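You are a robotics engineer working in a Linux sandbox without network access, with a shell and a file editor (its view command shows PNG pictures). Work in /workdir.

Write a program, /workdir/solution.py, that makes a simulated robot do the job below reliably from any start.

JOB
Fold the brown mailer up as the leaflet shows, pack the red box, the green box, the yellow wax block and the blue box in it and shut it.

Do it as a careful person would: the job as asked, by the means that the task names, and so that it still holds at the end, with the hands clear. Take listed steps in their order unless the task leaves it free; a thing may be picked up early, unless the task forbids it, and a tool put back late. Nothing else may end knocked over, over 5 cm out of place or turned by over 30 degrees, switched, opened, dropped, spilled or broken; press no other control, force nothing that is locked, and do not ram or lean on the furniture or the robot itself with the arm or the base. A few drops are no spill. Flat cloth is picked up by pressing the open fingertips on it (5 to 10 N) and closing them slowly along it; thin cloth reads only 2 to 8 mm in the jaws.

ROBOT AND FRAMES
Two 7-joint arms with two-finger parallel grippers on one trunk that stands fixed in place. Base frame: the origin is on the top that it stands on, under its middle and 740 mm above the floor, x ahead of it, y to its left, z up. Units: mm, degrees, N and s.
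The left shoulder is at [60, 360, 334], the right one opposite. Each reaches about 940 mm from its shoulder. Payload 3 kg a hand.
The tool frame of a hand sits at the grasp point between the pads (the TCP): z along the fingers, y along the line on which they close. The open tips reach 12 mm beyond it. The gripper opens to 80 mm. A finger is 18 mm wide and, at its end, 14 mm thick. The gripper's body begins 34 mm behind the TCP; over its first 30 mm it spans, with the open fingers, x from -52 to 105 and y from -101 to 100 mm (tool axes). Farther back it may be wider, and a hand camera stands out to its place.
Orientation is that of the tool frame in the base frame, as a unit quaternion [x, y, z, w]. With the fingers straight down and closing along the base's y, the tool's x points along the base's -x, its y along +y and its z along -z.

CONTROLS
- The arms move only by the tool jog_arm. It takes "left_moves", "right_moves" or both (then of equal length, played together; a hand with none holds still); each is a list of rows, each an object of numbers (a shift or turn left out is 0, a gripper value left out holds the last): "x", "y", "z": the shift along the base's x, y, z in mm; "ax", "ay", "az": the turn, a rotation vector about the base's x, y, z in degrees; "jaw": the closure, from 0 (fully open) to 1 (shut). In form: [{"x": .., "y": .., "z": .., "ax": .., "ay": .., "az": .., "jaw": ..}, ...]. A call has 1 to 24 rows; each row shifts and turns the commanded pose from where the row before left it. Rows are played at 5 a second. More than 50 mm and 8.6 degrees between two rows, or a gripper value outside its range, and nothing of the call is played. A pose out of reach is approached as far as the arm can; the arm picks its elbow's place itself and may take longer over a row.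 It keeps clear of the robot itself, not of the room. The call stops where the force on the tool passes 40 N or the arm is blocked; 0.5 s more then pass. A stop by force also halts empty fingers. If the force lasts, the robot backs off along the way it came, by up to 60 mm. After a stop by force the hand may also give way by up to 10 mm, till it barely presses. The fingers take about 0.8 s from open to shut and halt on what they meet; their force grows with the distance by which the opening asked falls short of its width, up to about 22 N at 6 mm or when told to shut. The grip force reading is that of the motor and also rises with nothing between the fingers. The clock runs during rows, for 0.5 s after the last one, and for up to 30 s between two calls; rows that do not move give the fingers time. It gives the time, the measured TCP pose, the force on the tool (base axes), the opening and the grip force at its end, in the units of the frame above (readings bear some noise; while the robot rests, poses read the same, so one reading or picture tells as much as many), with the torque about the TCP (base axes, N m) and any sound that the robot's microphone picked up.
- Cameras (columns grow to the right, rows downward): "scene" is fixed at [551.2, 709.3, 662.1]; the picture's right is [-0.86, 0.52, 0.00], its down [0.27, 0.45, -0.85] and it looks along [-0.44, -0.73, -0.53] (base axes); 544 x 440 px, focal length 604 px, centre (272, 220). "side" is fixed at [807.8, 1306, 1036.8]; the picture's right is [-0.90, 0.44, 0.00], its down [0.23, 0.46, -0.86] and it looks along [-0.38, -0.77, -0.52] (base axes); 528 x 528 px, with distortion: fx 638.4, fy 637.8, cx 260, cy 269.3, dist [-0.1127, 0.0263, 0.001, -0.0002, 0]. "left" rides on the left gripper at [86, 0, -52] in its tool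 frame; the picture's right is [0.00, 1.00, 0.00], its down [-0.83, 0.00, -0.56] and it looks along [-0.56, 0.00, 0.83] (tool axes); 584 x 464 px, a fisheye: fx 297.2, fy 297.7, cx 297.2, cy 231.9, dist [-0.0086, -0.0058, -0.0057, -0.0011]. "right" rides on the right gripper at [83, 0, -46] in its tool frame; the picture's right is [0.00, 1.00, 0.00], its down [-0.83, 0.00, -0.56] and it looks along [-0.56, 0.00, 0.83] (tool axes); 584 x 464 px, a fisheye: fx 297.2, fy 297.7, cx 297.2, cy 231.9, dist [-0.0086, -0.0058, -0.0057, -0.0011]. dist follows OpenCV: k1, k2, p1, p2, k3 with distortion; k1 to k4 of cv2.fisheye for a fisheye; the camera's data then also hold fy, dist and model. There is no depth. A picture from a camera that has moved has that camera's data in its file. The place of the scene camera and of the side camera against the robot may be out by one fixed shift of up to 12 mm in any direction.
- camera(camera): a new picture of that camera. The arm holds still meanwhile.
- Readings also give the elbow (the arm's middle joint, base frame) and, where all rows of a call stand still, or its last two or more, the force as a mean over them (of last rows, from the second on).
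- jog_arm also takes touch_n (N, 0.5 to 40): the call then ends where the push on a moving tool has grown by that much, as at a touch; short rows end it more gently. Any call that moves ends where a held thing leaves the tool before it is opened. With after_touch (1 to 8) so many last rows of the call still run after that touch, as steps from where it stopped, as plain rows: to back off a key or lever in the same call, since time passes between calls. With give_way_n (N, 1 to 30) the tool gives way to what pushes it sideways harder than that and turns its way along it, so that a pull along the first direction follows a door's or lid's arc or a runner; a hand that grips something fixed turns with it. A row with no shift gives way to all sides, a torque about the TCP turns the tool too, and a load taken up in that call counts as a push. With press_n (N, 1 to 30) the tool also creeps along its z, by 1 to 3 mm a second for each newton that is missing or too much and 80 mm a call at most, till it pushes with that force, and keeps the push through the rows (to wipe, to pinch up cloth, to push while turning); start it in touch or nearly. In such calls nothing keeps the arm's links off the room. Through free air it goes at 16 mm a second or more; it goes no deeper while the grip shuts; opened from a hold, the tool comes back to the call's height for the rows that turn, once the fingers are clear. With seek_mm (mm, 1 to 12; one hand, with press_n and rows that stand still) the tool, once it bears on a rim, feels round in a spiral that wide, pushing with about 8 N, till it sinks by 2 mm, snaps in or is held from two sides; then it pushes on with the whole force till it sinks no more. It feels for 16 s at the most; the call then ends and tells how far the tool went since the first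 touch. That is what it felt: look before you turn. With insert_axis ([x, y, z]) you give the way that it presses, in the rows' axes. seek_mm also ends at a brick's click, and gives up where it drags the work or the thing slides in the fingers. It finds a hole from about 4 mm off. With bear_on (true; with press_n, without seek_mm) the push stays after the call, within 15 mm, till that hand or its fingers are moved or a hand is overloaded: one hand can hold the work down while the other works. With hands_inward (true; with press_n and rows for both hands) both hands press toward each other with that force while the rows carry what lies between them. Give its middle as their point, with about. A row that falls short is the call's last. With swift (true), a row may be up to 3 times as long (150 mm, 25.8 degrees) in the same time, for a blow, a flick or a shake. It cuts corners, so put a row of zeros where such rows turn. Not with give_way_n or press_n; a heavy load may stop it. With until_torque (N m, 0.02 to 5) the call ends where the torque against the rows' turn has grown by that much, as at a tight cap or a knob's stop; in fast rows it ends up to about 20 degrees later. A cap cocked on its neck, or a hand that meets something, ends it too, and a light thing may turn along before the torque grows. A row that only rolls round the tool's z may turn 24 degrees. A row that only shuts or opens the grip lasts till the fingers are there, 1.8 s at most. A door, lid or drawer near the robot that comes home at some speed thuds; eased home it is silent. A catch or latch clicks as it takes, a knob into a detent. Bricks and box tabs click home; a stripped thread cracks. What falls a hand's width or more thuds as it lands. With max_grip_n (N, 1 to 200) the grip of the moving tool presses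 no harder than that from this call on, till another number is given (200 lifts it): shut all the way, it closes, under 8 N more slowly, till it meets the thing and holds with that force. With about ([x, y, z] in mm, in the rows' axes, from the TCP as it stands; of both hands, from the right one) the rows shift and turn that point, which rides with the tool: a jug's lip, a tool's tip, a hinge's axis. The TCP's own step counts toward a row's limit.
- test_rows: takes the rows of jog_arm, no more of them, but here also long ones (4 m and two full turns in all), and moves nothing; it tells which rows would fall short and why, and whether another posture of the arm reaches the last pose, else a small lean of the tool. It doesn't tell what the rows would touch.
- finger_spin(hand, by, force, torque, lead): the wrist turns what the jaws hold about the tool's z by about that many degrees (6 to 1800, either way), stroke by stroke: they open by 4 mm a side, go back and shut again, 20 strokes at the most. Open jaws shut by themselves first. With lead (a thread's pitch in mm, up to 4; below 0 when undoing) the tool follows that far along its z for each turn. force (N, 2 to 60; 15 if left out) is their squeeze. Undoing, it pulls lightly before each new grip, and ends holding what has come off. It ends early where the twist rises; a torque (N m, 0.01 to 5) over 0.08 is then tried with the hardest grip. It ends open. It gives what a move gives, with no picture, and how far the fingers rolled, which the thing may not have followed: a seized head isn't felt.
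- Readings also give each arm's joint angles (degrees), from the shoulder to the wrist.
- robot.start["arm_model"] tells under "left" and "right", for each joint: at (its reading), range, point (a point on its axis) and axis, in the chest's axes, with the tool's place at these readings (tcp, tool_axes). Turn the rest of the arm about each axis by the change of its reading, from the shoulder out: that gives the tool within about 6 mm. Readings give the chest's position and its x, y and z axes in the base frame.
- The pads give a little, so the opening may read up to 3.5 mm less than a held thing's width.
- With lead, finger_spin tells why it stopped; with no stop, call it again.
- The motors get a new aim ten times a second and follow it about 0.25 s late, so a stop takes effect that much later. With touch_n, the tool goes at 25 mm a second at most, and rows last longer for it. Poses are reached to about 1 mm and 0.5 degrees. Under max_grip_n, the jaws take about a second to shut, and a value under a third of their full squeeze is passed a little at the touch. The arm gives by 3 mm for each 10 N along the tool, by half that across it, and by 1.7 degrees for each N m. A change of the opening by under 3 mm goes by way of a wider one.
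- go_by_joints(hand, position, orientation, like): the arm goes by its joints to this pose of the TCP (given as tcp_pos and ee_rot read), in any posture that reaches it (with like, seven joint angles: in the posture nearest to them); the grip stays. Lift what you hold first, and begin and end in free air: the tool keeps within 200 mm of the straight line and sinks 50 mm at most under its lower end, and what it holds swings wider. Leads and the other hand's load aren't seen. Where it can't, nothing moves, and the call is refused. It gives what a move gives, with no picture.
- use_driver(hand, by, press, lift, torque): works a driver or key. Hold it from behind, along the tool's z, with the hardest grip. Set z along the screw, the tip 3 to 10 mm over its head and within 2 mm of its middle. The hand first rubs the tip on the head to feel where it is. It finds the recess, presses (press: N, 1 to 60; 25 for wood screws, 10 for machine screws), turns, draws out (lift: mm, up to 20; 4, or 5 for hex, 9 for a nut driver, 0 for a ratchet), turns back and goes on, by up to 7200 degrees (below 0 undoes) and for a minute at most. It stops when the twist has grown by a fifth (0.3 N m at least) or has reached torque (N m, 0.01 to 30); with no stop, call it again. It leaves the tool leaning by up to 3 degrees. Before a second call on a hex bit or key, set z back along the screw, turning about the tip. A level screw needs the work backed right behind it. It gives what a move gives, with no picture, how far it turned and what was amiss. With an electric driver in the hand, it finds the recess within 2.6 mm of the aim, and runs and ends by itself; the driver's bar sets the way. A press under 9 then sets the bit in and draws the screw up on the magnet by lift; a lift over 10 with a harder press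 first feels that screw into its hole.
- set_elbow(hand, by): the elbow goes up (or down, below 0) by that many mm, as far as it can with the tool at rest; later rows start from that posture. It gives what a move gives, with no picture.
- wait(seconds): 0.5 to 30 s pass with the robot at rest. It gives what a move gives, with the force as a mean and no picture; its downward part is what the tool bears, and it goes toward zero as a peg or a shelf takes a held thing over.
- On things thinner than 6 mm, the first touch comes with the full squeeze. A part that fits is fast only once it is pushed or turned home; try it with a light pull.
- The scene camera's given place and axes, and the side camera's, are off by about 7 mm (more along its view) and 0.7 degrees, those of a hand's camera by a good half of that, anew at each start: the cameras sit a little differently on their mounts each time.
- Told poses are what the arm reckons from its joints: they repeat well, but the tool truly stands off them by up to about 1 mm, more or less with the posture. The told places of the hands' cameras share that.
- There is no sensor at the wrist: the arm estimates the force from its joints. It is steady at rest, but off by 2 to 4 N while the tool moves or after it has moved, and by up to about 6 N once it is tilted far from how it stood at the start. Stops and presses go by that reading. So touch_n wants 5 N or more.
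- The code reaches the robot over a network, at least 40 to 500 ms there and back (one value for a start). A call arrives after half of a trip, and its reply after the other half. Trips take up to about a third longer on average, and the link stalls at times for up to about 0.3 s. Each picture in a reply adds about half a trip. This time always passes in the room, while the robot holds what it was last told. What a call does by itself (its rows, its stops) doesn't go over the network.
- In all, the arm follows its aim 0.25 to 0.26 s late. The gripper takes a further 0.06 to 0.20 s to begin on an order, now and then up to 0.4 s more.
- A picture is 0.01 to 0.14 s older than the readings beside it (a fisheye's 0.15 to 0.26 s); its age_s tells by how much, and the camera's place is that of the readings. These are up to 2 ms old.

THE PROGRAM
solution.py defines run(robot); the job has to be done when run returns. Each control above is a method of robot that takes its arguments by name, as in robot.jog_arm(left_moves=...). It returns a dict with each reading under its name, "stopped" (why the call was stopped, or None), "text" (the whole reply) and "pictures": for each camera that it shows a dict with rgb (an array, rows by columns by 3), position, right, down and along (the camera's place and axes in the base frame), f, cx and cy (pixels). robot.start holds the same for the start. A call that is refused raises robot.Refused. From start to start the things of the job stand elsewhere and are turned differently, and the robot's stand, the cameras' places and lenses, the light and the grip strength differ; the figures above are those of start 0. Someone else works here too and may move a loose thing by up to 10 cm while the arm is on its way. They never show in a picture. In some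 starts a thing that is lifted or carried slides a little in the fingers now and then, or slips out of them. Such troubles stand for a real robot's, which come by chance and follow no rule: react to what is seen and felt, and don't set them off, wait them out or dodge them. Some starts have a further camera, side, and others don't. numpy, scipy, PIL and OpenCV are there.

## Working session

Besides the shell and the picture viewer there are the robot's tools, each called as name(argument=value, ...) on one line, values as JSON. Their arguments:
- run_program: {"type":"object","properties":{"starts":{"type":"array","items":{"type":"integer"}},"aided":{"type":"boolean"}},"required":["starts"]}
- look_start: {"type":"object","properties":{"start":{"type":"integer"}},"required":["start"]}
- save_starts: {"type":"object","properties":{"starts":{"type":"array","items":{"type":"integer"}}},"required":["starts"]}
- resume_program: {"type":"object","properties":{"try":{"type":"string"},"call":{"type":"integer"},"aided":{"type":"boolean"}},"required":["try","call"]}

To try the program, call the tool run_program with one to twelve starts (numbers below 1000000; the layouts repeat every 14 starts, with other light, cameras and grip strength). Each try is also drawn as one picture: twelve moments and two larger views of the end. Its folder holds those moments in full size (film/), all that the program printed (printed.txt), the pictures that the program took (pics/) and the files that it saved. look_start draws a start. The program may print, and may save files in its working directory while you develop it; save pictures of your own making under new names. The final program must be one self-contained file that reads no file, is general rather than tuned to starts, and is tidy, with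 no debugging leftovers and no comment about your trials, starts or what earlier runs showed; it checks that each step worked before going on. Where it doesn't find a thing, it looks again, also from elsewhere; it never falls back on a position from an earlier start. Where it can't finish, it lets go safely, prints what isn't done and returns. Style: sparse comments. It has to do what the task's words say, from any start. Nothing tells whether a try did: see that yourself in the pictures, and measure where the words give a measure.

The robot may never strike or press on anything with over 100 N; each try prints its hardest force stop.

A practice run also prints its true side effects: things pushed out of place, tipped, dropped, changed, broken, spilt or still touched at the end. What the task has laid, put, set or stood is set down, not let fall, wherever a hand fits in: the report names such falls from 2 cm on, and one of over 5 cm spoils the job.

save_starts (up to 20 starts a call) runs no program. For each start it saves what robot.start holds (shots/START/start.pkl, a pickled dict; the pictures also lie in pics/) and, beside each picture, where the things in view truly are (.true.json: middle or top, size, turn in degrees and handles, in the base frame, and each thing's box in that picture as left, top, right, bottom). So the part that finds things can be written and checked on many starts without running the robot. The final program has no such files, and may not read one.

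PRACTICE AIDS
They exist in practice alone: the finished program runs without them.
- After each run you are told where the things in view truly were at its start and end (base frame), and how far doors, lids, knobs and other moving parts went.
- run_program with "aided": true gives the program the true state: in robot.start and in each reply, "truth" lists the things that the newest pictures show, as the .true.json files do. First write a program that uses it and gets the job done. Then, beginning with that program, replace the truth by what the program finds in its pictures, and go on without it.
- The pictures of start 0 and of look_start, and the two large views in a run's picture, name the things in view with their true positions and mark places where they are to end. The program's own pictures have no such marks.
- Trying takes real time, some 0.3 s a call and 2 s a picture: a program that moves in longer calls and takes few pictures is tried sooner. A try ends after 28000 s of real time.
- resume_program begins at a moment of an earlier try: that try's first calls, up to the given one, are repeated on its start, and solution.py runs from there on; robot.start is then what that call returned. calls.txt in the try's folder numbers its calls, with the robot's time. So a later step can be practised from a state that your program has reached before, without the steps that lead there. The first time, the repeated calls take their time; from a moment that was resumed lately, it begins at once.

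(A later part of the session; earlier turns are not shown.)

```bash
cd /workdir && cat strokes.py; cat off.py pp.py s_b.py
```

```text
from sight import *


# ---------------------------------------------------------------- strokes

# Paths of the hands in the mailer's frame, as lists of (position, rotation, opening).
FRONT, BACK = vec(0, -HALF_V, CARD / 2), vec(0, HALF_V, CARD / 2)
HELD, TUCKED, PALM = 86, 106, 33
PINCHED = {"front": {"front": HELD}, "tuck": {"back": 94, "lid": -4, "tuck": 0}}
SLOTS = {"red box": (-43, -43), "green box": (-1, -27), "yellow wax block": (14, 10), "blue box": (47, 47)}

FRONT_LIFT = [(0, 0, -0.4, 0), (0, 0, 0.8, 6), (10, 0, 0, 7), (20, 0, 0, 7.5), (30, 0, 0, 7.5),
              (40, 0, 0, 7), (50, 0, 0, 6.5)]
FRONT_PUSH = [(28, 28, 10, 6), (45, 28, 14, 5), (60, 26, 14, 4), (75, 24, 13, 2), (90, 24, 11, 0), (105, 27, 10, 0),
              (120, 30, 9, 0), (135, 30, 9, 0), (149, 30, 9, 0)]
FRONT_SCOOP = [(-8, 45, 12, -14), (-8, 45, 12, 2), (10, 40, 12, 4)]
FRONT_CATCH = [(12, 25, 4, -12), (12, 25, 4, 4)]
LID_LIFT = [(0, 0, (-1.4, -0.4), (-3.5, 0)), (0, 0, (-0.7, 0.3), (1, 4.5)), (3, 0, (0, 0.3), (1.5, 5)),
            (4.5, 0, (10, 0.3), (1.5, 5)), (4.5, 0, (10, 0.3), 5), (4.5, 0, (10, 0.3), (5, 1.5)), (5, 0, 11, (5, 1.5)),
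            (7, 0, 11, 5), (14, 0, 11, 4.5), (22, 1, 11, 4), (30, 4, 11, 3.5), (40, 9, 11, 2.5), (50, 14, 12, 1.5),
            (58, 19, 12, 1), (64.5, 24, 13, 0)]
LID_CATCH = [(32, 7, 16, 4), (45, 20, 16, 5), (60, 38, 22, 4), (75, 54, 30, 2)]
LID_SCOOP = [(-6, 270, 45), (-6, 218, 45), (15, 214, 48), (30, 212, 50), (45, 212, 50), (60, 212, 52), (75, 213, 56)]
LID_PUSH = [(90, 213, 60), (101, 213, 64)]
BACK_PUSH = [(90, 212, 64), (78, 212, 64), (73, 139, 64), (65, 91, 64), (57, 62, 63), (57, 55, 62), (75, 55, 60),
             (95, 55, 60), (115, 55, 60), (135.5, 55, 60)]
LID_LEAVE = [(91, 62, 60), (78, 122, 64), (72, 215, 64), (66, 285, 50)]
STEEP_PUSH = [(84, 222, 44), (93, 204, 55), (94, 168, 55), (78, 139, 34), (62, 100, 20), (50, 72, 14), (48, 54, 16),
              (72, 53, 26), (95, 54, 34), (115, 55, 40), (135.5, 55, 38)]
STEEP_LEAVE = [(100, 60, 41), (86, 122, 44), (70, 205, 44), (70, 285, 40)]
STRAIGHTEN = [(70, 205, 44), (85, 200, 48)]
SIDE_LIFT = [(2, 0, 8, 0), (2, 0, 8, 5), (7, 0, 8, 5)] + [(a, a / 10, 8, 5) for a in range(14, 99, 12)]
EAR_FRONT = [(a, 43, 30, 0, 0, 60) for a in (-20, 10, 40, 70, 95, 120, 140)]
EAR_BACK = [(-14, 54, 31, 24, 22, 0), (0, 49, 30, 24, 21, 0), (25, 48, 31, 20, 17, 24), (50, 48, 33, 15, 15, 54),
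            (75, 46, 34, 12, 14, 70), (100, 45, 34, 10, 13, 70), (125, 43, 35, 9, 10, 70), (150, 42, 35, 8, 6, 70)]
WING_SQUEEZE = [(145, 140, 22, 29), (136, 88, 22, 29), (88, 90, 22, 29), (80, 93, 22, 26), (68, 95, 22, 26),
                (67, 95, 16, 20)]
ROLL_UP = [(28, 5, 1, 56, 0, 8, 48), (44, 6, 2, 48, 0, 8, 48), (58, 14, 8, 48, 0, 8, 48), (76, 18, 10, 45, 0, 8, 48),
           (90, 26, 10, 44, 0, 10, 48), (90, 42, 14, 44, 0, 13, 48)]
ROLL_IN = [(90, 60, 14, 44, 0, 14, 48), (90, 76, 13, 44, 0, 14, 46), (90, 88, 22, 34, 0, 14, 46),
           (90, 94, 32, 34, 0, 14, 42), (90, 97, 48, 37, -6, 14, 34), (90, 97, 62, 39, -12, 14, 30)]
ROCKING = (1, -16, 1, -17)


def heading(a):
    return vec(cos(a), sin(a), 0)


def raised(pose, by):
    return pose[0] + by * UP, pose[1], pose[2]


def moved(path, by):
    return [(p + by, R, g) for p, R, g in path]


def from_above(path, by):
    return [raised(path[0], by)] + path


def sided(path, side):
    """A path on the +u side, mirrored for the other one."""
    m = vec(side, 1, 1)
    return [(p * m, R * np.outer(m, vec(1, side, 1)), g) for p, R, g in path]


def pressing(u, v, R):
    """The open fingertips come down on the flat card."""
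    below = -R[2, 2] * TIP + abs(R[2, 0]) * 9 + abs(R[2, 1]) * 48
    return from_above([(vec(u, v, CARD - 1.5 + below), R, 80)], 90)


def pinching(panel, u, camera):
    if panel == "tuck":
        return vec(u, HALF_V - 4, 231), hand(camera), 0
    return vec(u, -HALF_V - 3.4, 46 + abs(u) / 18), turn(0, 90 - HELD) @ hand(camera, u / 8, 0), 0


def leading(grip, places):
    return [Mailer(*place).path([pinching(*grip)])[0] for place in places]


def flap_path(crease, out, length, table, gap):
    """Carries a flap on the fingers' flanks; rows are angle, lean, and overlap and squeeze of both fingers or each."""
    o, path = heading(out), []

    def ray(a):
        return cos(a) * o + sin(a) * UP

    for angle, lean, overlap, squeeze in table:
        R = hand(out + 180, lean, out)
        corners = (crease + length * ray(angle) + CARD / 2 * ray(angle - 90) - np.outer(squeeze, ray(angle))
                   - np.outer(overlap, ray(max(angle, 90 - lean))) + np.outer((-1, 1), (gap / 2 + 4) * R[:, 1]))
        R = Rot.from_rotvec(np.cross(R[:, 1], unit(corners[1] - corners[0]))).as_matrix() @ R
        path.append((corners.mean(0) - R @ vec(9, 0, TIP), R, gap))
    return path


def edge_lift(path, out):
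    return [moved(path, 8 * heading(out) + z * UP)[0] for z in (60, 3)] + path


def rolled(path, angle=180):
    return [(p, R @ turn(2, angle), g) for p, R, g in path]


def pokes(table):
    """The fingertips behind the back wall and lid; rows are angle, radius and lean."""
    return [(vec(-25, HALF_V + radius * cos(angle), radius * sin(angle)) - hand(-90, lean, 90) @ vec(9, 0, TIP),
             hand(-90, lean, 90), 40) for angle, radius, lean in table]


def lid_catch(chord):
    """Takes up a lid that already slopes."""
    lean = max(0, chord / 2 - 12)
    rows = [(chord - 1, lean, 16, -8), (chord - 1, lean, 16, 3)] + [row for row in LID_CATCH if row[0] > chord + 5]
    return from_above(flap_path(BACK - (25, 0, 0), 90, 243.5, rows, 40), 35)


def back_paths(box, overhangs):
    """Raising the lid, sliding down it to push the back wall over, and leaving.

    The hand leans well back where it slides over the tuck flap's crease, in which a steep fingertip would catch.
    Before the leaflet, it turns its camera away from the lid so that it can stand steeper lower down.
    """
    if overhangs:
        return from_above(pokes(LID_SCOOP + LID_PUSH), 80), pokes(BACK_PUSH), pokes(LID_LEAVE)
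    p, R, _ = pokes(STEEP_PUSH)[0]
    turning = [(p, R @ turn(2, a), 0) for a in (0, -90, -180)]
    return lid_catch(box.chord()) + pokes(LID_PUSH), turning + rolled(pokes(STEEP_PUSH)), rolled(pokes(STEEP_LEAVE))


def ear_path(end, side, wall):
    """The inner finger sweeps an ear round; rows are angle, radius, height, two leans and opening."""
    e, path = (1 if end == "back" else -1), []
    for angle, radius, height, lean, forward, gap in EAR_BACK if end == "back" else EAR_FRONT:
        H, n = turn(0, forward) @ hand(-90, lean, 0), heading(-e * (angle + 90))
        tip = vec(99.5, e * HALF_V, height) + radius * heading(-e * angle)
        tip -= n * (CARD / 2 + 9 * abs(n @ H[:, 0]) + 6 * abs(n @ H[:, 1]))
        tip[1] += e * 42 * cos(wall) / sin(wall) * np.interp(angle, (0, 50), (1, 0))
        path.append((tip - (6 + gap / 2) * H[:, 1] - TIP * H[:, 2], H, gap))
    lead = [vec(22, -25, 45), vec(22, 0, 0)] if end == "back" else [vec(0, 0, 50)]
    return sided([moved(path, by)[0] for by in lead] + path + path[-2:-5:-1] + [raised(path[-4], 70)], side)


def side_lift(side):
    path = flap_path(vec(side * HALF_U, -34, 9), 90 - 90 * side, 134, SIDE_LIFT, 0)
    return edge_lift(rolled(path), 90 - 90 * side)


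def roll_path(side, table):
    """The inner finger rolls the side flap over; rows are its three bends, where it bears, leans and opening."""
    path = []
    for outer, rim, inner, reach, lean, forward, gap in table:
        R, t = Mailer(0, 0, 0, {("outer", 1): outer, ("rim", 1): rim, ("inner", 1): inner}).frames()["inner", 1]
        H, bend = turn(0, forward) @ hand(-90, lean, 0), outer + rim + inner + lean
        if bend < 90:
            corner = t + R @ vec(234.5, 0, -CARD / 2) + (61.5 - reach) * H[:, 2]
        else:
            corner = t + R @ vec(173 + reach, 0, -CARD / 2)
        path.append((corner - (13 * (bend < 180) + gap / 2) * H[:, 1] - TIP * H[:, 2], H, gap))
    return sided(path, side)


def roll_rows(box, side):
    """The rows that roll the flap up and in; one that is already curled is taken where it stands, with wider jaws."""
    outer, rim, inner = (box.angles[panel, side] for panel in ("outer", "rim", "inner"))
    if rim + inner < 30:
        return ROLL_UP, ROLL_IN
    if rim + inner > 150:
        return [(*ROLL_IN[-1][:6], 44)], ROLL_IN[-1:]
    rows = [(outer - 8, rim - 4, inner - 4, 44, 0, 13, 70), (90, rim, inner + 4, 44, 0, 13, 70)]
    rows += [(*row[:6], 70 if row[2] < 30 else row[6]) for row in ROLL_IN[:-1] if row[1] + row[2] > rim + inner + 8]
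    clear_of_ears = 2 if rim + inner < 70 else 1
    return rows[:clear_of_ears], rows[clear_of_ears:] + ROLL_IN[-1:]


def whole_roll(box, side):
    up, down = roll_rows(box, side)
    return from_above(roll_path(side, up + down), 55)


def hook_path(box):
    """One finger draws the lid forward by its wing till the back wall stands nearly upright.

    A straight tuck flap is kept further back, out from under the other wrist.
    """
    H, path, now, upright = hand(0, 15, -90), [], box.angles["back"], np.interp(box.angles["tuck"], (-9, -4), (89, 86.5))
    for back, behind, above in ((now, 22, 70), (now, 22, 0), (max(now, 80), 0, 0), (upright, 0, 0)):
        edge = box.put((0, 0, 0)).bent({"back": back, "lid": box.angles["lid"] + 2}).point(("wing", 1), 126, 231)
        path.append((edge + vec(9, behind + 3, above) - H @ vec(0, -40, TIP - 24), H, 80))
    return path + [moved(path, vec(u, 20, z))[-1] for u, z in ((0, 0), (0, 70), (45, 70), (45, 130))]


def backstop():
    return [(vec(u, -22, z), hand(180, 20, -90), 70) for u, z in ((-128, 105), (-128, 52), (-115, 52))]


def picking(block, camera, lean):
    """The open hand comes down over a good, leaning along it."""
    R = hand(block.yaw + camera, lean, block.yaw)
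    return [(block.middle + block.size[2] / 2 * UP - above * R[:, 2], R, block.size[1] + 18) for above in (90, 30)]


def packing(u):
    return [(vec(u, 3, z), hand(-90), 0) for z in (105, 42)]


def lid_frame(box, slope):
    """The lid's hinge and axes (across, out of its back, along it) when it points `slope` degrees up from the back."""
    back = box.angles["back"]
    return vec(0, HALF_V + 63 * cos(back), CARD / 2 + 63 * sin(back)), turn(0, slope - 90)


def tuck_point(box, slope, bend, along, out=0.0):
    hinge, L = lid_frame(box, slope)
    return hinge + L @ (123.5 * UP + turn(0, bend) @ vec(0, out, along))


def tuck_twist(box, camera):
    """Pinches the tuck flap and starts its crease, bearing down on the lid so that the mailer stays put."""
    now = box.slope(), box.angles["tuck"]
    return [(tuck_point(box, slope, bend, along) - down * UP, turn(0, slope + bend - 90) @ hand(camera), gap)
            for slope, bend, along, down, gap in ((*now, 100, 0, 60), (*now, 44, 0, 60), (*now, 44, 0, 0), (*now, 44, 0, 0),
                                                  (78, 4, 44, 3, 0), (78, 22, 44, 4, 0), (78, 40, 44, 4, 0),
                                                  (78, 58, 44, 4, 0), (78, 43, 44, 2, 0), (81, 29, 44, 0, 0),
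                                                  (81, 29, 44, 0, 60), (81, 29, 95, 0, 60))]


def tuck_push(box, camera):
    """The underside of the hand pushes the tuck flap's edge toward the lid's hinge."""
    slope, bend, path = box.slope(), box.angles["tuck"], []
    for b, above in [(bend, 30), (bend, 4)] + [(b, 0) for b in np.linspace(bend, TUCKED, 6)[1:]]:
        H = hand(camera, max(slope + 0.3 * b - 93, slope + b - 176), -90)
        edge = tuck_point(box, slope, b, 57, CARD / 2)
        path.append((edge + above * UP - H @ vec(0, -58 * cos(camera), -PALM), H, 0))
    return path


def wing_twist(box, side):
    """Pinches a wing and twists it in, then half way back."""
    (hinge, L), now, path = lid_frame(box, box.slope()), box.angles["wing", side], []
    twist = [(bend, 0, 0) for bend in (now, *np.linspace(now, 100, 6), 84, 68, 52)]
    for bend, above, gap in [(now, 60, 50), (now, 0, 50)] + twist + [(52, 0, 40), (52, 60, 40)]:
        H = L @ hand(-bend, 8 + bend / 30, -bend)
        path.append((hinge + L @ (vec(92, 0, 80) + 39 * heading(-bend)) - H @ vec(-9, 0, TIP + above), H, gap))
    return sided(path, side)


def wing_squeeze(box, side):
    """One fingertip sweeps a wing far in while the other one backs the lid."""
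    hinge, L = lid_frame(box, box.slope())
    H, path = L @ turn(0, -9) @ hand(180, 45, 0), []
    for u, along, ahead, gap in WING_SQUEEZE:
        path.append((hinge + L @ vec(u, -ahead, along) - H @ vec(9, -gap / 2, TIP), H, gap))
    return sided(path, side)


def lid_push(box, camera):
    """The fingers set the lid up, then push it over while the hand bears on its top, so that the mailer stays put."""
    path = []
    for slope in box.slope(), *np.linspace(max(box.slope(), 81), 143, 10):
        hinge, L = lid_frame(box, slope)
        tip = vec(0, CARD / 2 + max(0, 12 * sin(slope) + 36 * cos(slope)), 125 - min(48.5 / sin(slope), 60))
        path.append((hinge + L @ tip + vec(0, 14, TIP), hand(camera), 0))
    return [moved(path, vec(0, 3, z))[k] for k, z in ((0, 75), (0, 8), (1, 6))] + path[1:]


def rear_stop():
    """The shut fingers stand behind the back wall."""
    return [(vec(u, v, z), hand(157, 48, 157), 0) for u, v, z in ((-100, 110, 120), (-70, 96, 58), (-70, 86.5, 58))]


def closing_path(box, camera, u):
    """One fingertip holds the lid down while the other one leads the tuck flap in behind the front wall.

    A lid that hangs low would give way under the flap's face, so then the pad takes the flap's edge.
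    """
    low, now, path = np.clip(box.slope() + 1, 142, 147), box.angles["tuck"], []
    if box.slope() < 134:
        rows = [(box.slope(), now, 50, -7), (low, now, 50, -3), (low, 70, 50, 0), (low, 80, 50, 0), (low + 1, 92, 50, 0)]
    else:
        rows = [(box.slope(), now, 65, 9), (low, now, 65, 7), (low, now, 57, 7), (low, 80, 57, 7), (low + 1, 92, 57, 4)]
    for slope, bend, along, overlap in rows + [(low + 2, 101, 50, 0), (150, 108, 46, 0), (157, 108, 44, 0)]:
        (hinge, L), front = lid_frame(box, slope), tuck_point(box, slope, bend, along, CARD / 2)
        depth = (hinge - front) @ L[:, 1] + CARD / 2
        tilt = turn(0, slope - 180 + np.degrees(np.arcsin(depth / np.hypot(80, overlap)) + np.arctan2(overlap, 80)))
        path.append((front + tilt @ vec(u, 40, TIP - overlap), tilt @ hand(camera), 80))
    for hinge, L in (lid_frame(box, 166), lid_frame(box, 176)):
        path.append((hinge + L @ vec(0, CARD / 2, 58) + vec(u, -40, TIP), hand(camera), 80))
    return from_above(path, 65)


class Station:
    """A step's needs: the states that the mailer goes through, and scenes of (arm, path) played one after the other."""

    def __init__(self, box, scenes, states=({},), borne=(), overhanging=(), off_shoulder=0):
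        self.boxes, self.scenes = [box.bent(state) for state in states], scenes
        self.borne, self.overhanging, self.off_shoulder = borne, overhanging, off_shoulder

    def room(self, place, enough=-20):
        """The least room that the card and the arms have with the mailer at this place."""
        box = self.boxes[0].put(place)
        least = min([state.put(place).room() + 6 for state in self.boxes]
                    + [Bench.edge + 8 - box.at(*point)[0] for point in self.borne]
                    + [box.at(*point)[0] - Bench.edge for point in self.overhanging]
                    + [np.linalg.norm((place - SHOULDER)[:2]) - self.off_shoulder])
        things = cKDTree(box.cloud()) if least > enough and len(self.boxes) == 1 else None
        for scene in self.scenes:
            others = None
            for arm, path in scene:
                ways = postures(arm, box.path(path), others, things) if least > enough else []
                if not ways:
                    return -99
                least, others = min(least, ways[0][0]), obstacle(arm, ways[0][1][-1], 3)
        return least

    def best(self, wish, swing):
        """A roomy place near the wish, and its room."""
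        def cost(shift):
            return np.linalg.norm(shift * (1, 1, 2.5)) / 20

        def better(best, shift):
            enough = best[0] + cost(shift)
            room = min(12, self.room(wish + shift, enough)) if enough < 12 else -99
            return (room - cost(shift), shift) if room > enough else best

        best = reduce(better, sorted(np.mgrid[-60:46:15, -45:76:15, -swing:swing + 1:6].reshape(3, -1).T, key=cost), (-20, 0 * UP))
        for step in (8, 8, 4, 4):
            best = reduce(better, best[1] + step * vec((1, 0, 0), (-1, 0, 0), (0, 1, 0), (0, -1, 0)), best)
        if best[0] + cost(best[1]) < -2:
            raise Failed("there is no room to work on the mailer")
        return wish + best[1], best[0] + cost(best[1])
from dev import *
import json,glob
def load(run,n,flip=FLIP):
    f=glob.glob(f'/workdir/runs/{run}/pics/{n:03d}_*.json')[0];d=json.load(open(f));name=f[:-5].split('_')[-1]
    arm=int((name=='left')!=(flip[1]<0))
    ax=np.array([d['right'],d['down'],d['along']]).T;C=np.array([[0,1,0],[-.8263,0,-.5632],[-.5632,0,.8263]]).T
    R=Rot.from_matrix(ax@C.T).as_matrix();p=np.array(d['position'])-R@(vec(86,0,-52) if name=='left' else vec(83,0,-46))
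    p,R=p*flip,R*np.outer(flip,flip)
    d.update({k:np.array(d[k])*flip for k in('position','right','down','along')});d['rgb']=cv2.imread(f[:-4]+'png')[...,::-1].copy()
    q=solutions(arm,p,R);q=q[0] if len(q) else None
    d['joints']=hinge_lines(arm,q) if q is not None else np.zeros((2,6,3))
    return d,arm,q,(p,R)
def vw(run,ns,gaps=(60,60),mounts=None,flip=FLIP):
    L=[load(run,n,flip) for n in ns];b=[bl(a,q,gaps[a]) for _,a,q,_ in L if q is not None]+[(TRUNK_BALLS[:,:3],TRUNK_BALLS[:,3])]
    b=tuple(np.concatenate(x) for x in zip(*b))
    return [View(d,mounts[a] if mounts else np.zeros(12),b) for d,a,_,_ in L]
import cv2,numpy as np,glob,sys,json
r=sys.argv[1];ims=[]
for n in sys.argv[3:]:
    f=glob.glob(f'runs/{r}/pics/{int(n):03d}_*.png')[0];im=cv2.resize(cv2.imread(f),None,fx=.62,fy=.62,interpolation=cv2.INTER_AREA)
    cv2.putText(im,f.split('/')[-1][:5],(5,280),0,.7,(255,255,255),2);ims.append(im)
while len(ims)%4: ims.append(ims[0]*0)
cv2.imwrite(f'v/{sys.argv[2]}.png',np.vstack([np.hstack(ims[i:i+4]) for i in range(0,len(ims),4)]))
import sys;sys.path.insert(0,'/workdir')
from dev import *
import strokes
ims=[]
def setup(robot):
    j=D(robot,use=());A=j.arms;A.mirror();setenv(1);Bench.leaflet=(448.,-141.,.63);j.mounts=pickle.load(open('/workdir/M211.pkl','rb'))
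    j.box=Mailer(202.9,-175.8,-100.5,dict(back=32,lid=10,tuck=3));A.pressing={1:18};A.aim=[(*A.pose(0),60),(*A.pose(1),80)];j.doubts=['back','lid'];j.cam='scene'
    return j,A
def tell(j,tag):
    A=j.arms;r=A.robot.camera(camera='scene');ims.append(r['pictures']['scene']['rgb'][20:330,150:500,::-1])
    T=A.robot.things;t=T['brown mailer'];a={key(n,True):x['now'] for n,x in T.items() if 'now' in x and 'mailer' in n}
    print(len(ims),tag,t['centre'][:2],t['yaw'],t['tilt'],[round(a.get(k,-99)) for k in('back','lid','tuck')],'tcp',j.box.local(A.pose(0)[0]),'F',A.force(0),A.force(1))
def film():
    while len(ims)%4: ims.append(ims[0]*0)
    cv2.imwrite('/workdir/v/a.png',np.vstack([np.hstack(ims[i:i+4]) for i in range(0,len(ims),4)]))
def run(robot):
    j,A=setup(robot)
    up,push,leave=back_paths(j.box,False)
    try:
        A.move(NEAR, j.approach(NEAR, up + push + leave, sweeping=True)[:len(up)], speed=70, jolts=3)
        A.robot.wait(seconds=5);tell(j,'up')
        P=j.box.path(push)
        for k,p in enumerate(P):
            A.move(NEAR,[p],speed=45,jolts=0,undo=False);tell(j,k)
    except Failed as e: print(e);tell(j,'stop')
    film()
```

```bash
cd /workdir && ls runs/090_start214/pics | grep png | tail -24 | tr '\n' ' '; echo; ls runs/090_start222/pics | grep png | tail -16 | tr '\n' ' '; echo; ls runs/090_start214 runs/090_start214/film; tail -n 120 runs/090_start214/calls.txt | cut -c1-220; tail -n 36 runs/090_start222/calls.txt | cut -c1-220
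```

```text
721_left.png 722_right.png 729_left.png 730_right.png 735_left.png 736_right.png 741_left.png 742_right.png 752_left.png 753_right.png 757_left.png 758_right.png 764_left.png 765_right.png 772_left.png 773_right.png 790_left.png 791_right.png 798_left.png 799_right.png 810_left.png 811_right.png 818_left.png 819_right.png 
128_left.png 129_right.png 132_left.png 133_right.png 148_left.png 149_right.png 156_left.png 157_right.png 165_left.png 166_right.png 169_left.png 170_right.png 200_left.png 201_right.png 209_left.png 210_right.png 
runs/090_start214:
calls.txt
film
film.png
pics
printed.txt
solution.py

runs/090_start214/film:
00_0s.png
01_67s.png
02_113s.png
03_198s.png
04_308s.png
05_433s.png
06_672s.png
07_884s.png
08_1089s.png
09_1350s.png
10_1577s.png
11_1865s.png
642 1545.3 s jog_arm
643 1546.7 s wait
644 1547.0 s camera
645 1547.8 s camera
646 1552.5 s jog_arm
647 1554.6 s jog_arm
648 1559.4 s jog_arm
649 1561.5 s jog_arm
650 1563.5 s jog_arm
651 1567.2 s jog_arm
652 1568.2 s jog_arm
653 1569.6 s jog_arm
654 1571.7 s jog_arm
655 1573.3 s jog_arm
656 1576.7 s go_by_joints
657 1578.0 s jog_arm
658 1580.0 s go_by_joints
659 1581.5 s jog_arm
660 1582.8 s wait
661 1583.1 s camera
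662 1583.9 s camera
663 1586.2 s go_by_joints
664 1588.2 s go_by_joints
665 1589.5 s jog_arm
666 1591.3 s go_by_joints
667 1592.9 s jog_arm
668 1594.2 s wait
669 1594.7 s camera
670 1595.4 s camera
671 1628.2 s go_by_joints
672 1630.7 s go_by_joints
673 1633.0 s go_by_joints
674 1634.3 s wait
675 1634.7 s camera
676 1635.5 s camera
677 1640.0 s jog_arm
678 1643.6 s jog_arm
679 1645.7 s jog_arm
680 1647.1 s wait
681 1647.5 s camera
682 1648.4 s camera
683 1650.9 s jog_arm
684 1652.5 s jog_arm
685 1655.8 s go_by_joints
686 1657.8 s go_by_joints
687 1661.6 s go_by_joints
688 1665.5 s go_by_joints
689 1667.2 s jog_arm
690 1668.6 s wait
691 1668.9 s camera
692 1669.7 s camera
693 1677.1 s go_by_joints
694 1678.8 s jog_arm
695 1680.2 s wait
696 1680.5 s camera
697 1681.4 s camera
698 1689.0 s jog_arm
699 1691.3 s jog_arm
700 1697.3 s wait
701 1701.0 s jog_arm
702 1702.3 s wait
703 1702.7 s camera
704 1703.5 s camera
705 1711.2 s go_by_joints
706 1712.9 s jog_arm
707 1716.2 s go_by_joints
708 1718.3 s go_by_joints
709 1720.1 s jog_arm
710 1721.5 s wait
711 1721.9 s camera
712 1722.8 s camera
713 1728.5 s jog_arm
714 1730.5 s jog_arm
715 1735.2 s jog_arm
716 1738.3 s jog_arm
717 1740.8 s jog_arm
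718 1744.1 s jog_arm
719 1745.2 s jog_arm
720 1746.4 s jog_arm
721 1748.5 s jog_arm
722 1750.1 s jog_arm
723 1753.4 s go_by_joints
724 1754.7 s jog_arm
725 1756.6 s go_by_joints
726 1757.8 s jog_arm
727 1759.2 s wait
728 1759.5 s camera
729 1760.4 s camera
730 1762.9 s go_by_joints
731 1764.9 s go_by_joints
732 1766.3 s jog_arm
733 1768.3 s go_by_joints
734 1769.6 s jog_arm
735 1771.0 s wait
736 1771.3 s camera
737 1772.1 s camera
738 1803.3 s jog_arm
739 1804.6 s jog_arm
740 1805.6 s jog_arm
741 1806.9 s jog_arm
742 1809.6 s go_by_joints
743 1811.1 s go_by_joints
744 1812.6 s jog_arm
745 1814.5 s go_by_joints
746 1815.8 s jog_arm
747 1817.1 s wait
748 1817.4 s camera
749 1818.2 s camera
750 1820.8 s go_by_joints
751 1822.8 s go_by_joints
752 1824.2 s jog_arm
753 1826.2 s go_by_joints
754 1827.4 s jog_arm
755 1828.8 s wait
756 1829.2 s camera
757 1830.1 s camera
758 1861.3 s jog_arm
759 1862.5 s jog_arm
760 1863.7 s jog_arm
761 1864.9 s jog_arm
149 356.7 s jog_arm
150 362.3 s jog_arm
151 363.6 s jog_arm
152 379.3 s wait
153 382.2 s jog_arm
154 383.1 s jog_arm
155 384.6 s jog_arm
156 386.1 s jog_arm
157 388.2 s jog_arm
158 389.9 s jog_arm
159 392.6 s wait
160 394.1 s jog_arm
161 395.8 s jog_arm
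162 397.3 s jog_arm
163 400.3 s go_by_joints
164 402.7 s jog_arm
165 403.9 s wait
166 404.0 s camera
167 404.6 s camera
168 416.8 s go_by_joints
169 418.9 s jog_arm
170 421.1 s go_by_joints
171 422.8 s go_by_joints
172 424.9 s jog_arm
173 426.1 s wait
174 426.3 s camera
175 426.9 s camera
176 431.9 s jog_arm
177 432.9 s jog_arm
178 434.0 s jog_arm
179 435.9 s jog_arm
180 437.4 s jog_arm
181 438.2 s jog_arm
182 439.1 s jog_arm
183 440.1 s jog_arm
184 441.0 s jog_arm
```

```bash
cd /workdir && cat core.py
```

```text
import itertools
from functools import cached_property, partial, reduce

import cv2
import numpy as np
from scipy.sparse.csgraph import dijkstra
from scipy.spatial import cKDTree
from scipy.spatial.transform import Rotation as Rot

# Everything is reckoned in a frame in which the mailer lies on the -y side: the
# arm on that side is NEAR, the other one FAR. The arms are mirror images.
NEAR, FAR = 0, 1
FLIP = np.array([1.0, -1.0, 1.0])
UP = np.array([0.0, 0.0, 1.0])
TIP = 12.0


class Failed(Exception):
    pass


def vec(*a):
    return np.array(a, float)


def unit(a):
    return a / (np.linalg.norm(a, axis=-1, keepdims=True) + 1e-12)


def sin(a):
    return np.sin(np.radians(a))


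def cos(a):
    return np.cos(np.radians(a))


def wrap(a, period=360.0):
    return (a + period / 2) % period - period / 2


def turn(axis, angle):
    i, j = [(1, 2), (2, 0), (0, 1)][axis]
    R = np.zeros(np.shape(angle) + (3, 3))
    R[..., axis, axis] = 1
    R[..., i, i] = R[..., j, j] = cos(angle)
    R[..., j, i] = sin(angle)
    R[..., i, j] = -R[..., j, i]
    return R


def hand(heading, lean=0.0, toward=0.0):
    """Fingers down, camera toward `heading`, wrist leaning toward `toward`."""
    tilt = turn(2, toward) @ turn(1, lean) @ turn(2, -toward)
    return tilt @ turn(2, heading) @ np.diag([1.0, -1.0, -1.0])


def rotvec(R):
    return Rot.from_matrix(R).as_rotvec(degrees=True)


def mirrored(p, R):
    return p * FLIP, R * np.outer(FLIP, FLIP)


def blend(start, goal, f):
    (p, R, g), (p1, R1, g1) = start, goal
    return p + f * (p1 - p), Rot.from_rotvec(f * rotvec(R1 @ R.T), degrees=True).as_matrix() @ R, g + f * (g1 - g)


def between(start, path, step, angle):
    """Cuts a path of (position, rotation, opening) into short steps."""
    out = []
    for goal in path:
        (p, R, g), (p1, R1, g1) = start, goal
        n = max(1, int(np.ceil(max(np.linalg.norm(p1 - p) / step, np.linalg.norm(rotvec(R1 @ R.T)) / angle,
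                                   abs(g1 - g) / 20) - 1e-6)))
        out += [blend(start, goal, (k + 1) / n) for k in range(n)]
        start = goal
    return out


# ---------------------------------------------------------------- arm model

SHOULDER = vec(60, -360, 334)
OFFSETS = np.array([[0, 0, 0], [0, 0, 0], [0, 0, 316], [82.5, 0, 0], [-82.5, 0, 384], [0, 0, 0],
                    [-88, 0, 207]])
LOW = vec(-164, -99, -164, 6, -164, -33, -209)
HIGH = vec(164, 99, 164, 174, 164, 179, 119)
CAPSULES = [
    (0, (0, 0, -200), (0, 0, -100), 72), (0, (0, -75, 0), (0, 75, 0), 64),
    (0, (0, 0, -130), (0, -70, 0), 60), (1, (0, 70, 0), (0, 0, 130), 57),
    (1, (0, 0, 130), (0, 0, 230), 57), (2, (0, 0, -80), (82, 55, 0), 55),
    (3, (0, -60, 0), (0, 60, 0), 52), (3, (0, -55, 0), (-82, 0, 80), 55),
    (3, (-82, 0, 80), (-82, 0, 170), 57), (4, (0, 30, -200), (0, 85, -120), 35),
    (4, (0, 85, -120), (0, 85, -20), 35), (4, (0, 0, 0), (0, 80, 0), 50),
    (5, (0, 0, 0), (-88, 0, 0), 47), (5, (-88, 0, -40), (-88, 0, 60), 46),
    (6, (0, 0, -132), (0, -85, -132), 24), (6, (0, -80, -56), (0, 80, -56), 23),
    (6, (0, -72, -76), (0, 72, -76), 29), (6, (-34, 0, -60), (-34, 0, -74), 22),
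    (6, (30, 0, -92), (80, 0, -70), 8), (6, (90, 0, -58), (90, 0, -58), 20)]
TRUNK = [((0, 0, 0), (0, 0, 45), 52), ((-85, 0, 110), (36, 0, 110), 32),
         ((0, 0, 110), (-160, 0, 1020), 19), ((-150, 0, 1050), (-150, 0, 1050), 90)]
TRUNK += [((60, y, z), (60, y, z), r) for y in (-360, 360) for z, r in ((20, 102), (70, 102), (120, 113))]


class Bench:
    """What bounds the work: the leaflet's foot (middle and facing), the side and end of the goods' board, the bench's edge."""
    leaflet, board, edge = (900.0, 0.0, 0.0), (70.0, 0.0, 320.0), None

    @classmethod
    def room(cls, c):
        x, y, z = np.moveaxis(c, -1, 0)
        walls = np.minimum.reduce([0.58 * z + 0.81 * (x + 230), 800 - np.abs(y), np.maximum(700 - z, 330 - np.abs(x - 100))])
        if cls.edge is None:
            return np.minimum.reduce([walls, 620 - x, np.maximum(z - 310, 200 - x)])
        depth, along, _ = np.moveaxis((c - vec(*cls.leaflet[:2], 0)) @ turn(2, cls.leaflet[2]), -1, 0)
        leaflet = np.maximum.reduce([0.58 * z - 0.81 * depth - np.clip(z / 4 - 30, 0, 14), np.abs(along) - 215, z - 270])
        beside = np.maximum(cls.board[0] + cls.board[1] * x - y, x - cls.board[2])
        goods = np.minimum(np.maximum(beside, z - 12), np.maximum(beside + 20, z - 32))
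        return np.minimum.reduce([walls, leaflet + 10 * (z < 5), goods, max(690, cls.leaflet[0] + 240) - x])


def beads(a, b, r):
    n = int(np.ceil(np.linalg.norm(np.subtract(b, a)) / (0.8 * r))) + 1
    return [(*c, r) for c in np.linspace(a, b, n)]


BALLS = np.array([(link, *b) for link, *c in CAPSULES for b in beads(*c)])
BALL_LINK, BALL_R = BALLS[:, 0].astype(int), BALLS[:, 4]
TRUNK_BALLS = np.array([b for c in TRUNK for b in beads(*c)])


def links(q):
    """Origins and axes of the near arm's links; the last is the tool frame."""
    p, R = SHOULDER + np.zeros((len(q), 3)), np.eye(3)
    ps, Rs = [], []
    for i in range(7):
        p = p + R @ OFFSETS[i]
        R = R @ turn(1 if i % 2 else 2, q[:, i])
        ps.append(p)
        Rs.append(R)
    return np.stack(ps, 1), np.stack(Rs, 1)


def tool_pose(arm, q):
    ps, Rs = links(q[None])
    return mirrored(ps[0, 6], Rs[0, 6]) if arm == FAR else (ps[0, 6], Rs[0, 6])


def joint_axes(Rs):
    return np.stack([Rs[:, i, :, 1 if i % 2 else 2] for i in range(7)], 1)


def hinge_lines(arm, q):
    ps, Rs = links(q[None])
    return np.array([ps, joint_axes(Rs)])[:, 0, :6] * (FLIP if arm == FAR else 1)


def jacobian(ps, Rs):
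    axes = joint_axes(Rs)
    return np.concatenate([np.cross(axes, ps[:, 6:] - ps) / 300, axes], 2)


def solve(arm, p, R, q, rounds):
    """Least-motion inverse kinematics from each of the postures q."""
    if arm == FAR:
        p, R = mirrored(p, R)
    for k in range(rounds + 1):
        ps, Rs = links(q)
        e = np.c_[(p - ps[:, 6]) / 300, np.radians(rotvec(R @ Rs[:, 6].transpose(0, 2, 1)))]
        done = np.abs(e).max(1) < 1e-3
        if k == rounds or done.all():
            return q, done
        Jt = jacobian(ps, Rs)
        gram = Jt.transpose(0, 2, 1) @ Jt + 1e-3 * np.eye(6)
        dq = np.degrees(Jt @ np.linalg.solve(gram, e[..., None]))[..., 0]
        q = np.clip(q + dq / np.maximum(1, np.abs(dq).max(1, keepdims=True) / 25), LOW, HIGH)


def body(arm, q, gap):
    """Balls that cover the arm, the four on the fingers last."""
    ps, Rs = links(q)
    fingers = [(0, s * (gap / 2 + y), z) for s in (-1, 1) for y, z in ((6, 2), (15, -22))]
    link = np.r_[BALL_LINK, [6] * 4]
    c = ps[:, link] + (Rs[:, link] @ np.r_[BALLS[:, 1:4], fingers][..., None])[..., 0]
    return c * FLIP if arm == FAR else c, np.r_[BALL_R, [11] * 4], link


def obstacle(arm, q, gap):
    """The arm with the margin that the robot keeps round it."""
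    c, r, link = body(arm, q[None], gap)
    return c[0], r + vec(22, 12, 6, 6, 4, 2, 0)[link]


def gap_between(c, r, c2, r2):
    d2 = (c ** 2).sum(-1)[..., None] + (c2 ** 2).sum(-1)[..., None, :] - 2 * c @ np.swapaxes(c2, -1, -2)
    return (np.sqrt(np.maximum(d2, 0)) - r[:, None] - r2).min((-1, -2))


def clearance(arm, q, gap, others=None, things=None):
    """Least distance from the robot, the bounds of the work space and the things."""
    c, r, link = body(arm, q, gap)
    outer, inner = link >= 5, link <= 1
    d = np.minimum(gap_between(c[:, link >= 2], r[link >= 2], TRUNK_BALLS[:, :3], TRUNK_BALLS[:, 3]),
                   gap_between(c[:, link >= 4], r[link >= 4], c[:, inner], r[inner]))
    if others is not None:
        d = np.minimum(d, gap_between(c, r + 8 * (link < 6), *others))
    z = c[..., 2]
    d = np.minimum(d, (Bench.room(c) - r).min(1) + 5)
    d = np.minimum(d, (z - r)[:, (link >= 2) & (link < 6)].min(1) - 15)
    if things is not None:
        near = things.query(c[:, link >= 3], distance_upper_bound=120)[0] - r[link >= 3]
        d = np.minimum.reduce([d, near.min(1), (z - r)[:, outer].min(1) - 25])
    return d


def swivel(q):
    """How far the elbow is swung out of the upright plane."""
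    return np.degrees(np.arcsin(np.abs(links(q)[1][:, 3, 2, 1])))


def solutions(arm, p, R):
    """Postures that reach a pose, with the elbow swung more or less to either side."""
    def distinct(q, ok):
        q = q[ok & (np.abs(q[:, 2]) < 75) & (swivel(q) < 45) & (links(q)[0][:, 3, 2] > 480)]
        keep = []
        for one in q[np.argsort(swivel(q))]:
            if not keep or np.abs(one - keep).max(1).min() > 12:
                keep.append(one)
        return np.reshape(keep, (-1, 7))

    x, y, _ = p * (FLIP if arm == FAR else 1) - SHOULDER
    seeds = vec(*[(np.degrees(np.arctan2(y, x)) - swing, 15 + abs(swing) / 4, swing, 135, twist, 40, roll)
                  for swing in (-60, 0, 60) for twist in (-50, 0, 50) for roll in (-150, -45, 60)])
    q = distinct(*solve(arm, p, R, seeds, 25))
    for _ in range(2 if len(q) else 0):
        idle = np.linalg.svd(jacobian(*links(q)))[0][:, :, -1]
        q = distinct(*solve(arm, p, R, np.clip(np.concatenate([q + by * idle for by in (0, -44, -22, 22, 44)]), LOW, HIGH), 4))
    return q


def postures(arm, path, others=None, things=None, hint=None):
    """Ways for the arm to follow the path, the best first: (room, joint angles)."""
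    q = solutions(arm, *path[0][:2])
    room, trail = np.full(len(q), 30.0), q[:, None]
    for p, R, g in path[:1] + between(path[0], path[1:], 40, 15):
        if len(q):
            q1, ok = solve(arm, p, R, q, 6)
            ok &= np.abs(q1 - q).max(1) < 40
            slack = (np.minimum(q1 - LOW, HIGH - q1) * vec(2, 2, 2, 6, 2, 2, 2)).min(1)
            room = np.minimum.reduce([room, slack, 2 * (88 - np.abs(q1[:, 2])), clearance(arm, q1, g, others)])
            if things is not None:
                c, r, link = body(arm, q1, g)
                upper = (link >= 3) & (link <= 5)
                near = things.query(c[:, upper], distance_upper_bound=100)[0] - r[upper]
                room = np.minimum(room, near.min(1))
            q, room, trail = q1[ok], room[ok], np.concatenate([trail, q1[:, None]], 1)[ok]
    if not len(q):
        return []
    merit = room + np.minimum(room, 12) - 0.15 * (swivel(trail[:, 0]) + swivel(q)) - 0.01 * np.abs(np.diff(trail, axis=1)).sum((1, 2))
    if hint is not None:
        merit -= 0.02 * np.abs(trail[:, 0] - hint).max(1)
    return [(room[i], trail[i]) for i in np.argsort(-merit)]


def route(arm, q0, q1, gap, others, things):
    """A short chain of postures that leads from q0 to q1 on straight lines in joint space."""
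    ends = clearance(arm, np.array([q0, q1]), gap, others, things)

    def free(a, b, margin):
        q = np.linspace(a, b, int(np.abs(b - a).max() / 2.5) + 2)
        need = np.minimum(margin, np.minimum(ends[0] - 3 + 0.6 * np.abs(q - q0).max(1),
                                             ends[1] - 3 + 0.6 * np.abs(q - q1).max(1)))
        p = links(q)[0][:, 6]
        if (np.linalg.norm(p - np.linspace(p[0], p[-1], len(p)), axis=1).max() > 170
                or p[:, 2].min() < min(p[0, 2], p[-1, 2]) - 40):
            return False
        return all((clearance(arm, q[k::4], gap, others, things) >= need[k::4]).all()
                   for k in range(min(4, len(q))))

    if free(q0, q1, 24):
        return [q1]
    vias, rng = [], np.random.default_rng(1)
    for q, by in itertools.product(np.linspace(q0, q1, 5), itertools.product((0, 100), (0,), (0, 60, 130, 200))):
        p, R = tool_pose(arm, q)
        vias.append(solve(arm, p + by, R, q[None], 8)[0][0])
    spread = rng.normal(0, 1, (400, 7)) * rng.uniform(5, 50, (400, 1)) - vec(0, 8, 0, 8, 0, 0, 0)
    vias = np.clip(np.r_[vias, q0 + rng.uniform(-0.1, 1.1, (400, 1)) * (q1 - q0) + spread], LOW + 4, HIGH - 4)
    vias = vias[(np.abs(vias[:, 1]) < 50) & (swivel(vias) < 45)]
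    room = clearance(arm, vias, gap, others, things)
    for margin in (24, 12, 6):
        nodes = np.r_[[q1, q0], vias[room > margin + 12][:90]]
        balls = body(arm, nodes, gap)[0][:, ::6]
        cost = np.linalg.norm(balls[:, None] - balls, axis=-1).max(-1) + 80
        for _ in range(250):
            total, onward = dijkstra(cost, indices=0, return_predecessors=True)
            if np.isinf(total[1]):
                break
            way = [1]
            while way[-1] and free(nodes[way[-1]], nodes[onward[way[-1]]], margin):
                way.append(onward[way[-1]])
            if way[-1] == 0:
                return list(nodes[way[1:]])
            cost[way[-1], onward[way[-1]]] = cost[onward[way[-1]], way[-1]] = 0
    return None


# ---------------------------------------------------------------- the robot

class Arms:
    def __init__(self, robot):
        self.robot, self.reading = robot, robot.start
        self.names, self.flip = ("right", "left"), np.ones(3)
        self.aim = [(*self.pose(a), self.gap(a)) for a in (NEAR, FAR)]
        self.things, self.pressing, self.heard = None, {}, ""

    def mirror(self):
        self.names, self.flip = self.names[::-1], self.flip * FLIP
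        self.aim = [(*mirrored(p, R), g) for p, R, g in self.aim[::-1]]

    def read(self, arm, what):
        return np.array(self.reading[f"{self.names[arm]}_{what}"], float)

    def convert(self, p, R):
        return p * self.flip, R * np.outer(self.flip, self.flip)

    def pose(self, arm):
        return self.convert(self.read(arm, "tcp_pos"), Rot.from_quat(self.read(arm, "ee_rot")).as_matrix())

    def joints(self, arm):
        return self.read(arm, "joint angles")

    def gap(self, arm):
        return float(self.read(arm, "finger_gap"))

    def force(self, arm):
        return self.read(arm, "ft_force") * self.flip

    def balls(self, arm):
        c, r, _ = body(arm, self.joints(arm)[None], self.gap(arm))
        return c[0], r

    def other(self, arm):
        return obstacle(1 - arm, self.joints(1 - arm), self.gap(1 - arm))

    def halted(self):
        self.aim = [(*self.pose(arm), self.aim[arm][2]) for arm in (NEAR, FAR)]

    def wait(self, seconds):
        self.reading = self.robot.wait(seconds=seconds)

    def rows(self, arm, steps):
        rows = []
        for p, R, g in steps:
            shift, swing = self.convert(p - self.aim[arm][0], R @ self.aim[arm][1].T)
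            values = [*shift, *rotvec(swing), np.clip(1 - g / 80, 0, 1)]
            rows.append(dict(zip(("x", "y", "z", "ax", "ay", "az", "jaw"), map(float, values))))
            self.aim[arm] = p, R, g
        return rows

    def jog(self, steps, **options):
        moves = {self.names[arm] + "_moves": self.rows(arm, steps[arm]) for arm in steps}
        self.reading = self.robot.jog_arm(**moves, **options)
        self.heard += self.reading["text"]
        why = self.reading["stopped"]
        if why:
            self.halted()
        elif "out of reach" in self.reading["text"]:
            for arm in steps:
                if np.linalg.norm(self.pose(arm)[0] - self.aim[arm][0]) > 25:
                    why = "fell short"
                self.aim[arm] = (*self.pose(arm), self.aim[arm][2])
        return why

    def together(self, paths, speed=40.0, spin=30.0):
        """Both hands follow their paths, point by point in step."""
        steps, last = [], list(self.aim)
        for goals in zip(*paths):
            n = max(len(between(a, [b], speed / 5, spin / 5)) for a, b in zip(last, goals))
            steps += [[blend(a, b, (k + 1) / n) for a, b in zip(last, goals)] for k in range(n)]
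            last = goals
        for k in range(0, len(steps), 24):
            why = self.jog(dict(enumerate(zip(*steps[k:k + 24]))))
            if why:
                raise Failed(f"the arms {why}")

    def move(self, arm, path, speed=100.0, spin=40.0, jolts=1, undo=True, **options):
        """Follows the path, going on after so many jolts and else back again; False if a touch ended it."""
        path, done = [self.aim[arm]] + between(self.aim[arm], path, speed / 5, spin / 5), 1
        while done < len(path):
            rows = path[done:done + 24]
            why = self.jog({arm: rows}, **options)
            if not why:
                done += len(rows)
                continue
            if "as was asked" in why:
                return False
            here, axes, _ = self.aim[arm]
            done += np.argmin([np.linalg.norm(p - here) + np.linalg.norm(rotvec(R @ axes.T)) for p, R, _ in rows])
            jolts -= "left the tool" not in why
            if not ("force" in why or "left the tool" in why) or jolts < 0:
                if undo:
                    self.move(arm, path[done - 1::-1], 200, undo=False)
                raise Failed(f"the {self.names[arm]} arm {why}")
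            if 1 - arm in self.pressing:
                self.press(1 - arm, self.pressing[1 - arm])
            path[done:done + 1] = between(self.aim[arm], [path[done]], speed / 5, spin / 5)
        return True

    def press(self, arm, force):
        for _ in range(3):
            why = self.jog({arm: [self.aim[arm]] * 7}, press_n=force, bear_on=True, insert_axis=[0, 0, -1])
            self.aim[arm] = (*self.pose(arm), self.aim[arm][2])
            if not why:
                self.pressing[arm] = force
                return
        raise Failed(f"the {self.names[arm]} arm {why}")

    def shift(self, arm, by, gap=None, **options):
        p, R, g = self.aim[arm]
        return self.move(arm, [(p + by, R, g if gap is None else gap)], **options)

    def swing(self, arm, q):
        """Goes to the posture by the joints; a last stretch that they refuse is jogged."""
        line = np.linspace(self.joints(arm), q, 17)
        poses = [(*tool_pose(arm, via), self.aim[arm][2]) for via in line]
        for k in (16, 14, 12, 8, 0):
            position, axes = self.convert(*poses[k][:2])
            try:
                self.reading = self.robot.go_by_joints(
                    hand=self.names[arm], position=position.tolist(),
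                    orientation=Rot.from_matrix(axes).as_quat().tolist(), like=line[k].tolist())
            except self.robot.Refused:
                continue
            self.aim[arm] = poses[k]
            if self.reading["stopped"]:
                self.halted()
                raise Failed(f"the {self.names[arm]} arm {self.reading['stopped']}")
            break
        self.move(arm, poses[k + 1:], speed=200)

    def go(self, arm, q):
        way = route(arm, self.joints(arm), q, self.gap(arm), self.other(arm), self.things)
        for via in way or []:
            self.swing(arm, via)
        return way is not None

    def touches(self, arm, q, gap):
        c, r, link = body(arm, q[None], gap)
        return self.things is not None and (self.things.query(c[0, link >= 3])[0] - r[link >= 3]).min() < -3

    def approach(self, arm, *paths, sweeping=False):
        """Brings the hand to the start of the first path that leaves the arm room, and returns its index."""
        options = []
        for k, path in enumerate(paths):
            ways = postures(arm, path, self.other(arm), None if sweeping else self.things, self.joints(arm))
            ways = [(room, trail) for room, trail in ways if room > -5 and not self.touches(arm, trail[0], path[0][2])]
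            options += [(room - 3 * rank - k / 2, trail[0], k) for rank, (room, trail) in enumerate(ways[:3])]
            if ways and ways[0][0] > 15:
                break
        for _, q, k in sorted(options, key=lambda option: -option[0])[:4]:
            if np.abs(q - self.joints(arm)).max() < 0.5 or self.go(arm, q):
                if abs(self.aim[arm][2] - paths[k][0][2]) > 1:
                    self.move(arm, paths[k][:1])
                return k
        raise Failed(f"the {self.names[arm]} arm finds no free way")

    def picture(self, arm):
        picture = self.robot.camera(camera=self.names[arm])["pictures"][self.names[arm]]
        placed = {k: np.array(picture[k]) * self.flip for k in ("position", "right", "down", "along")}
        return {**picture, **placed, "joints": hinge_lines(arm, self.joints(arm))}
```

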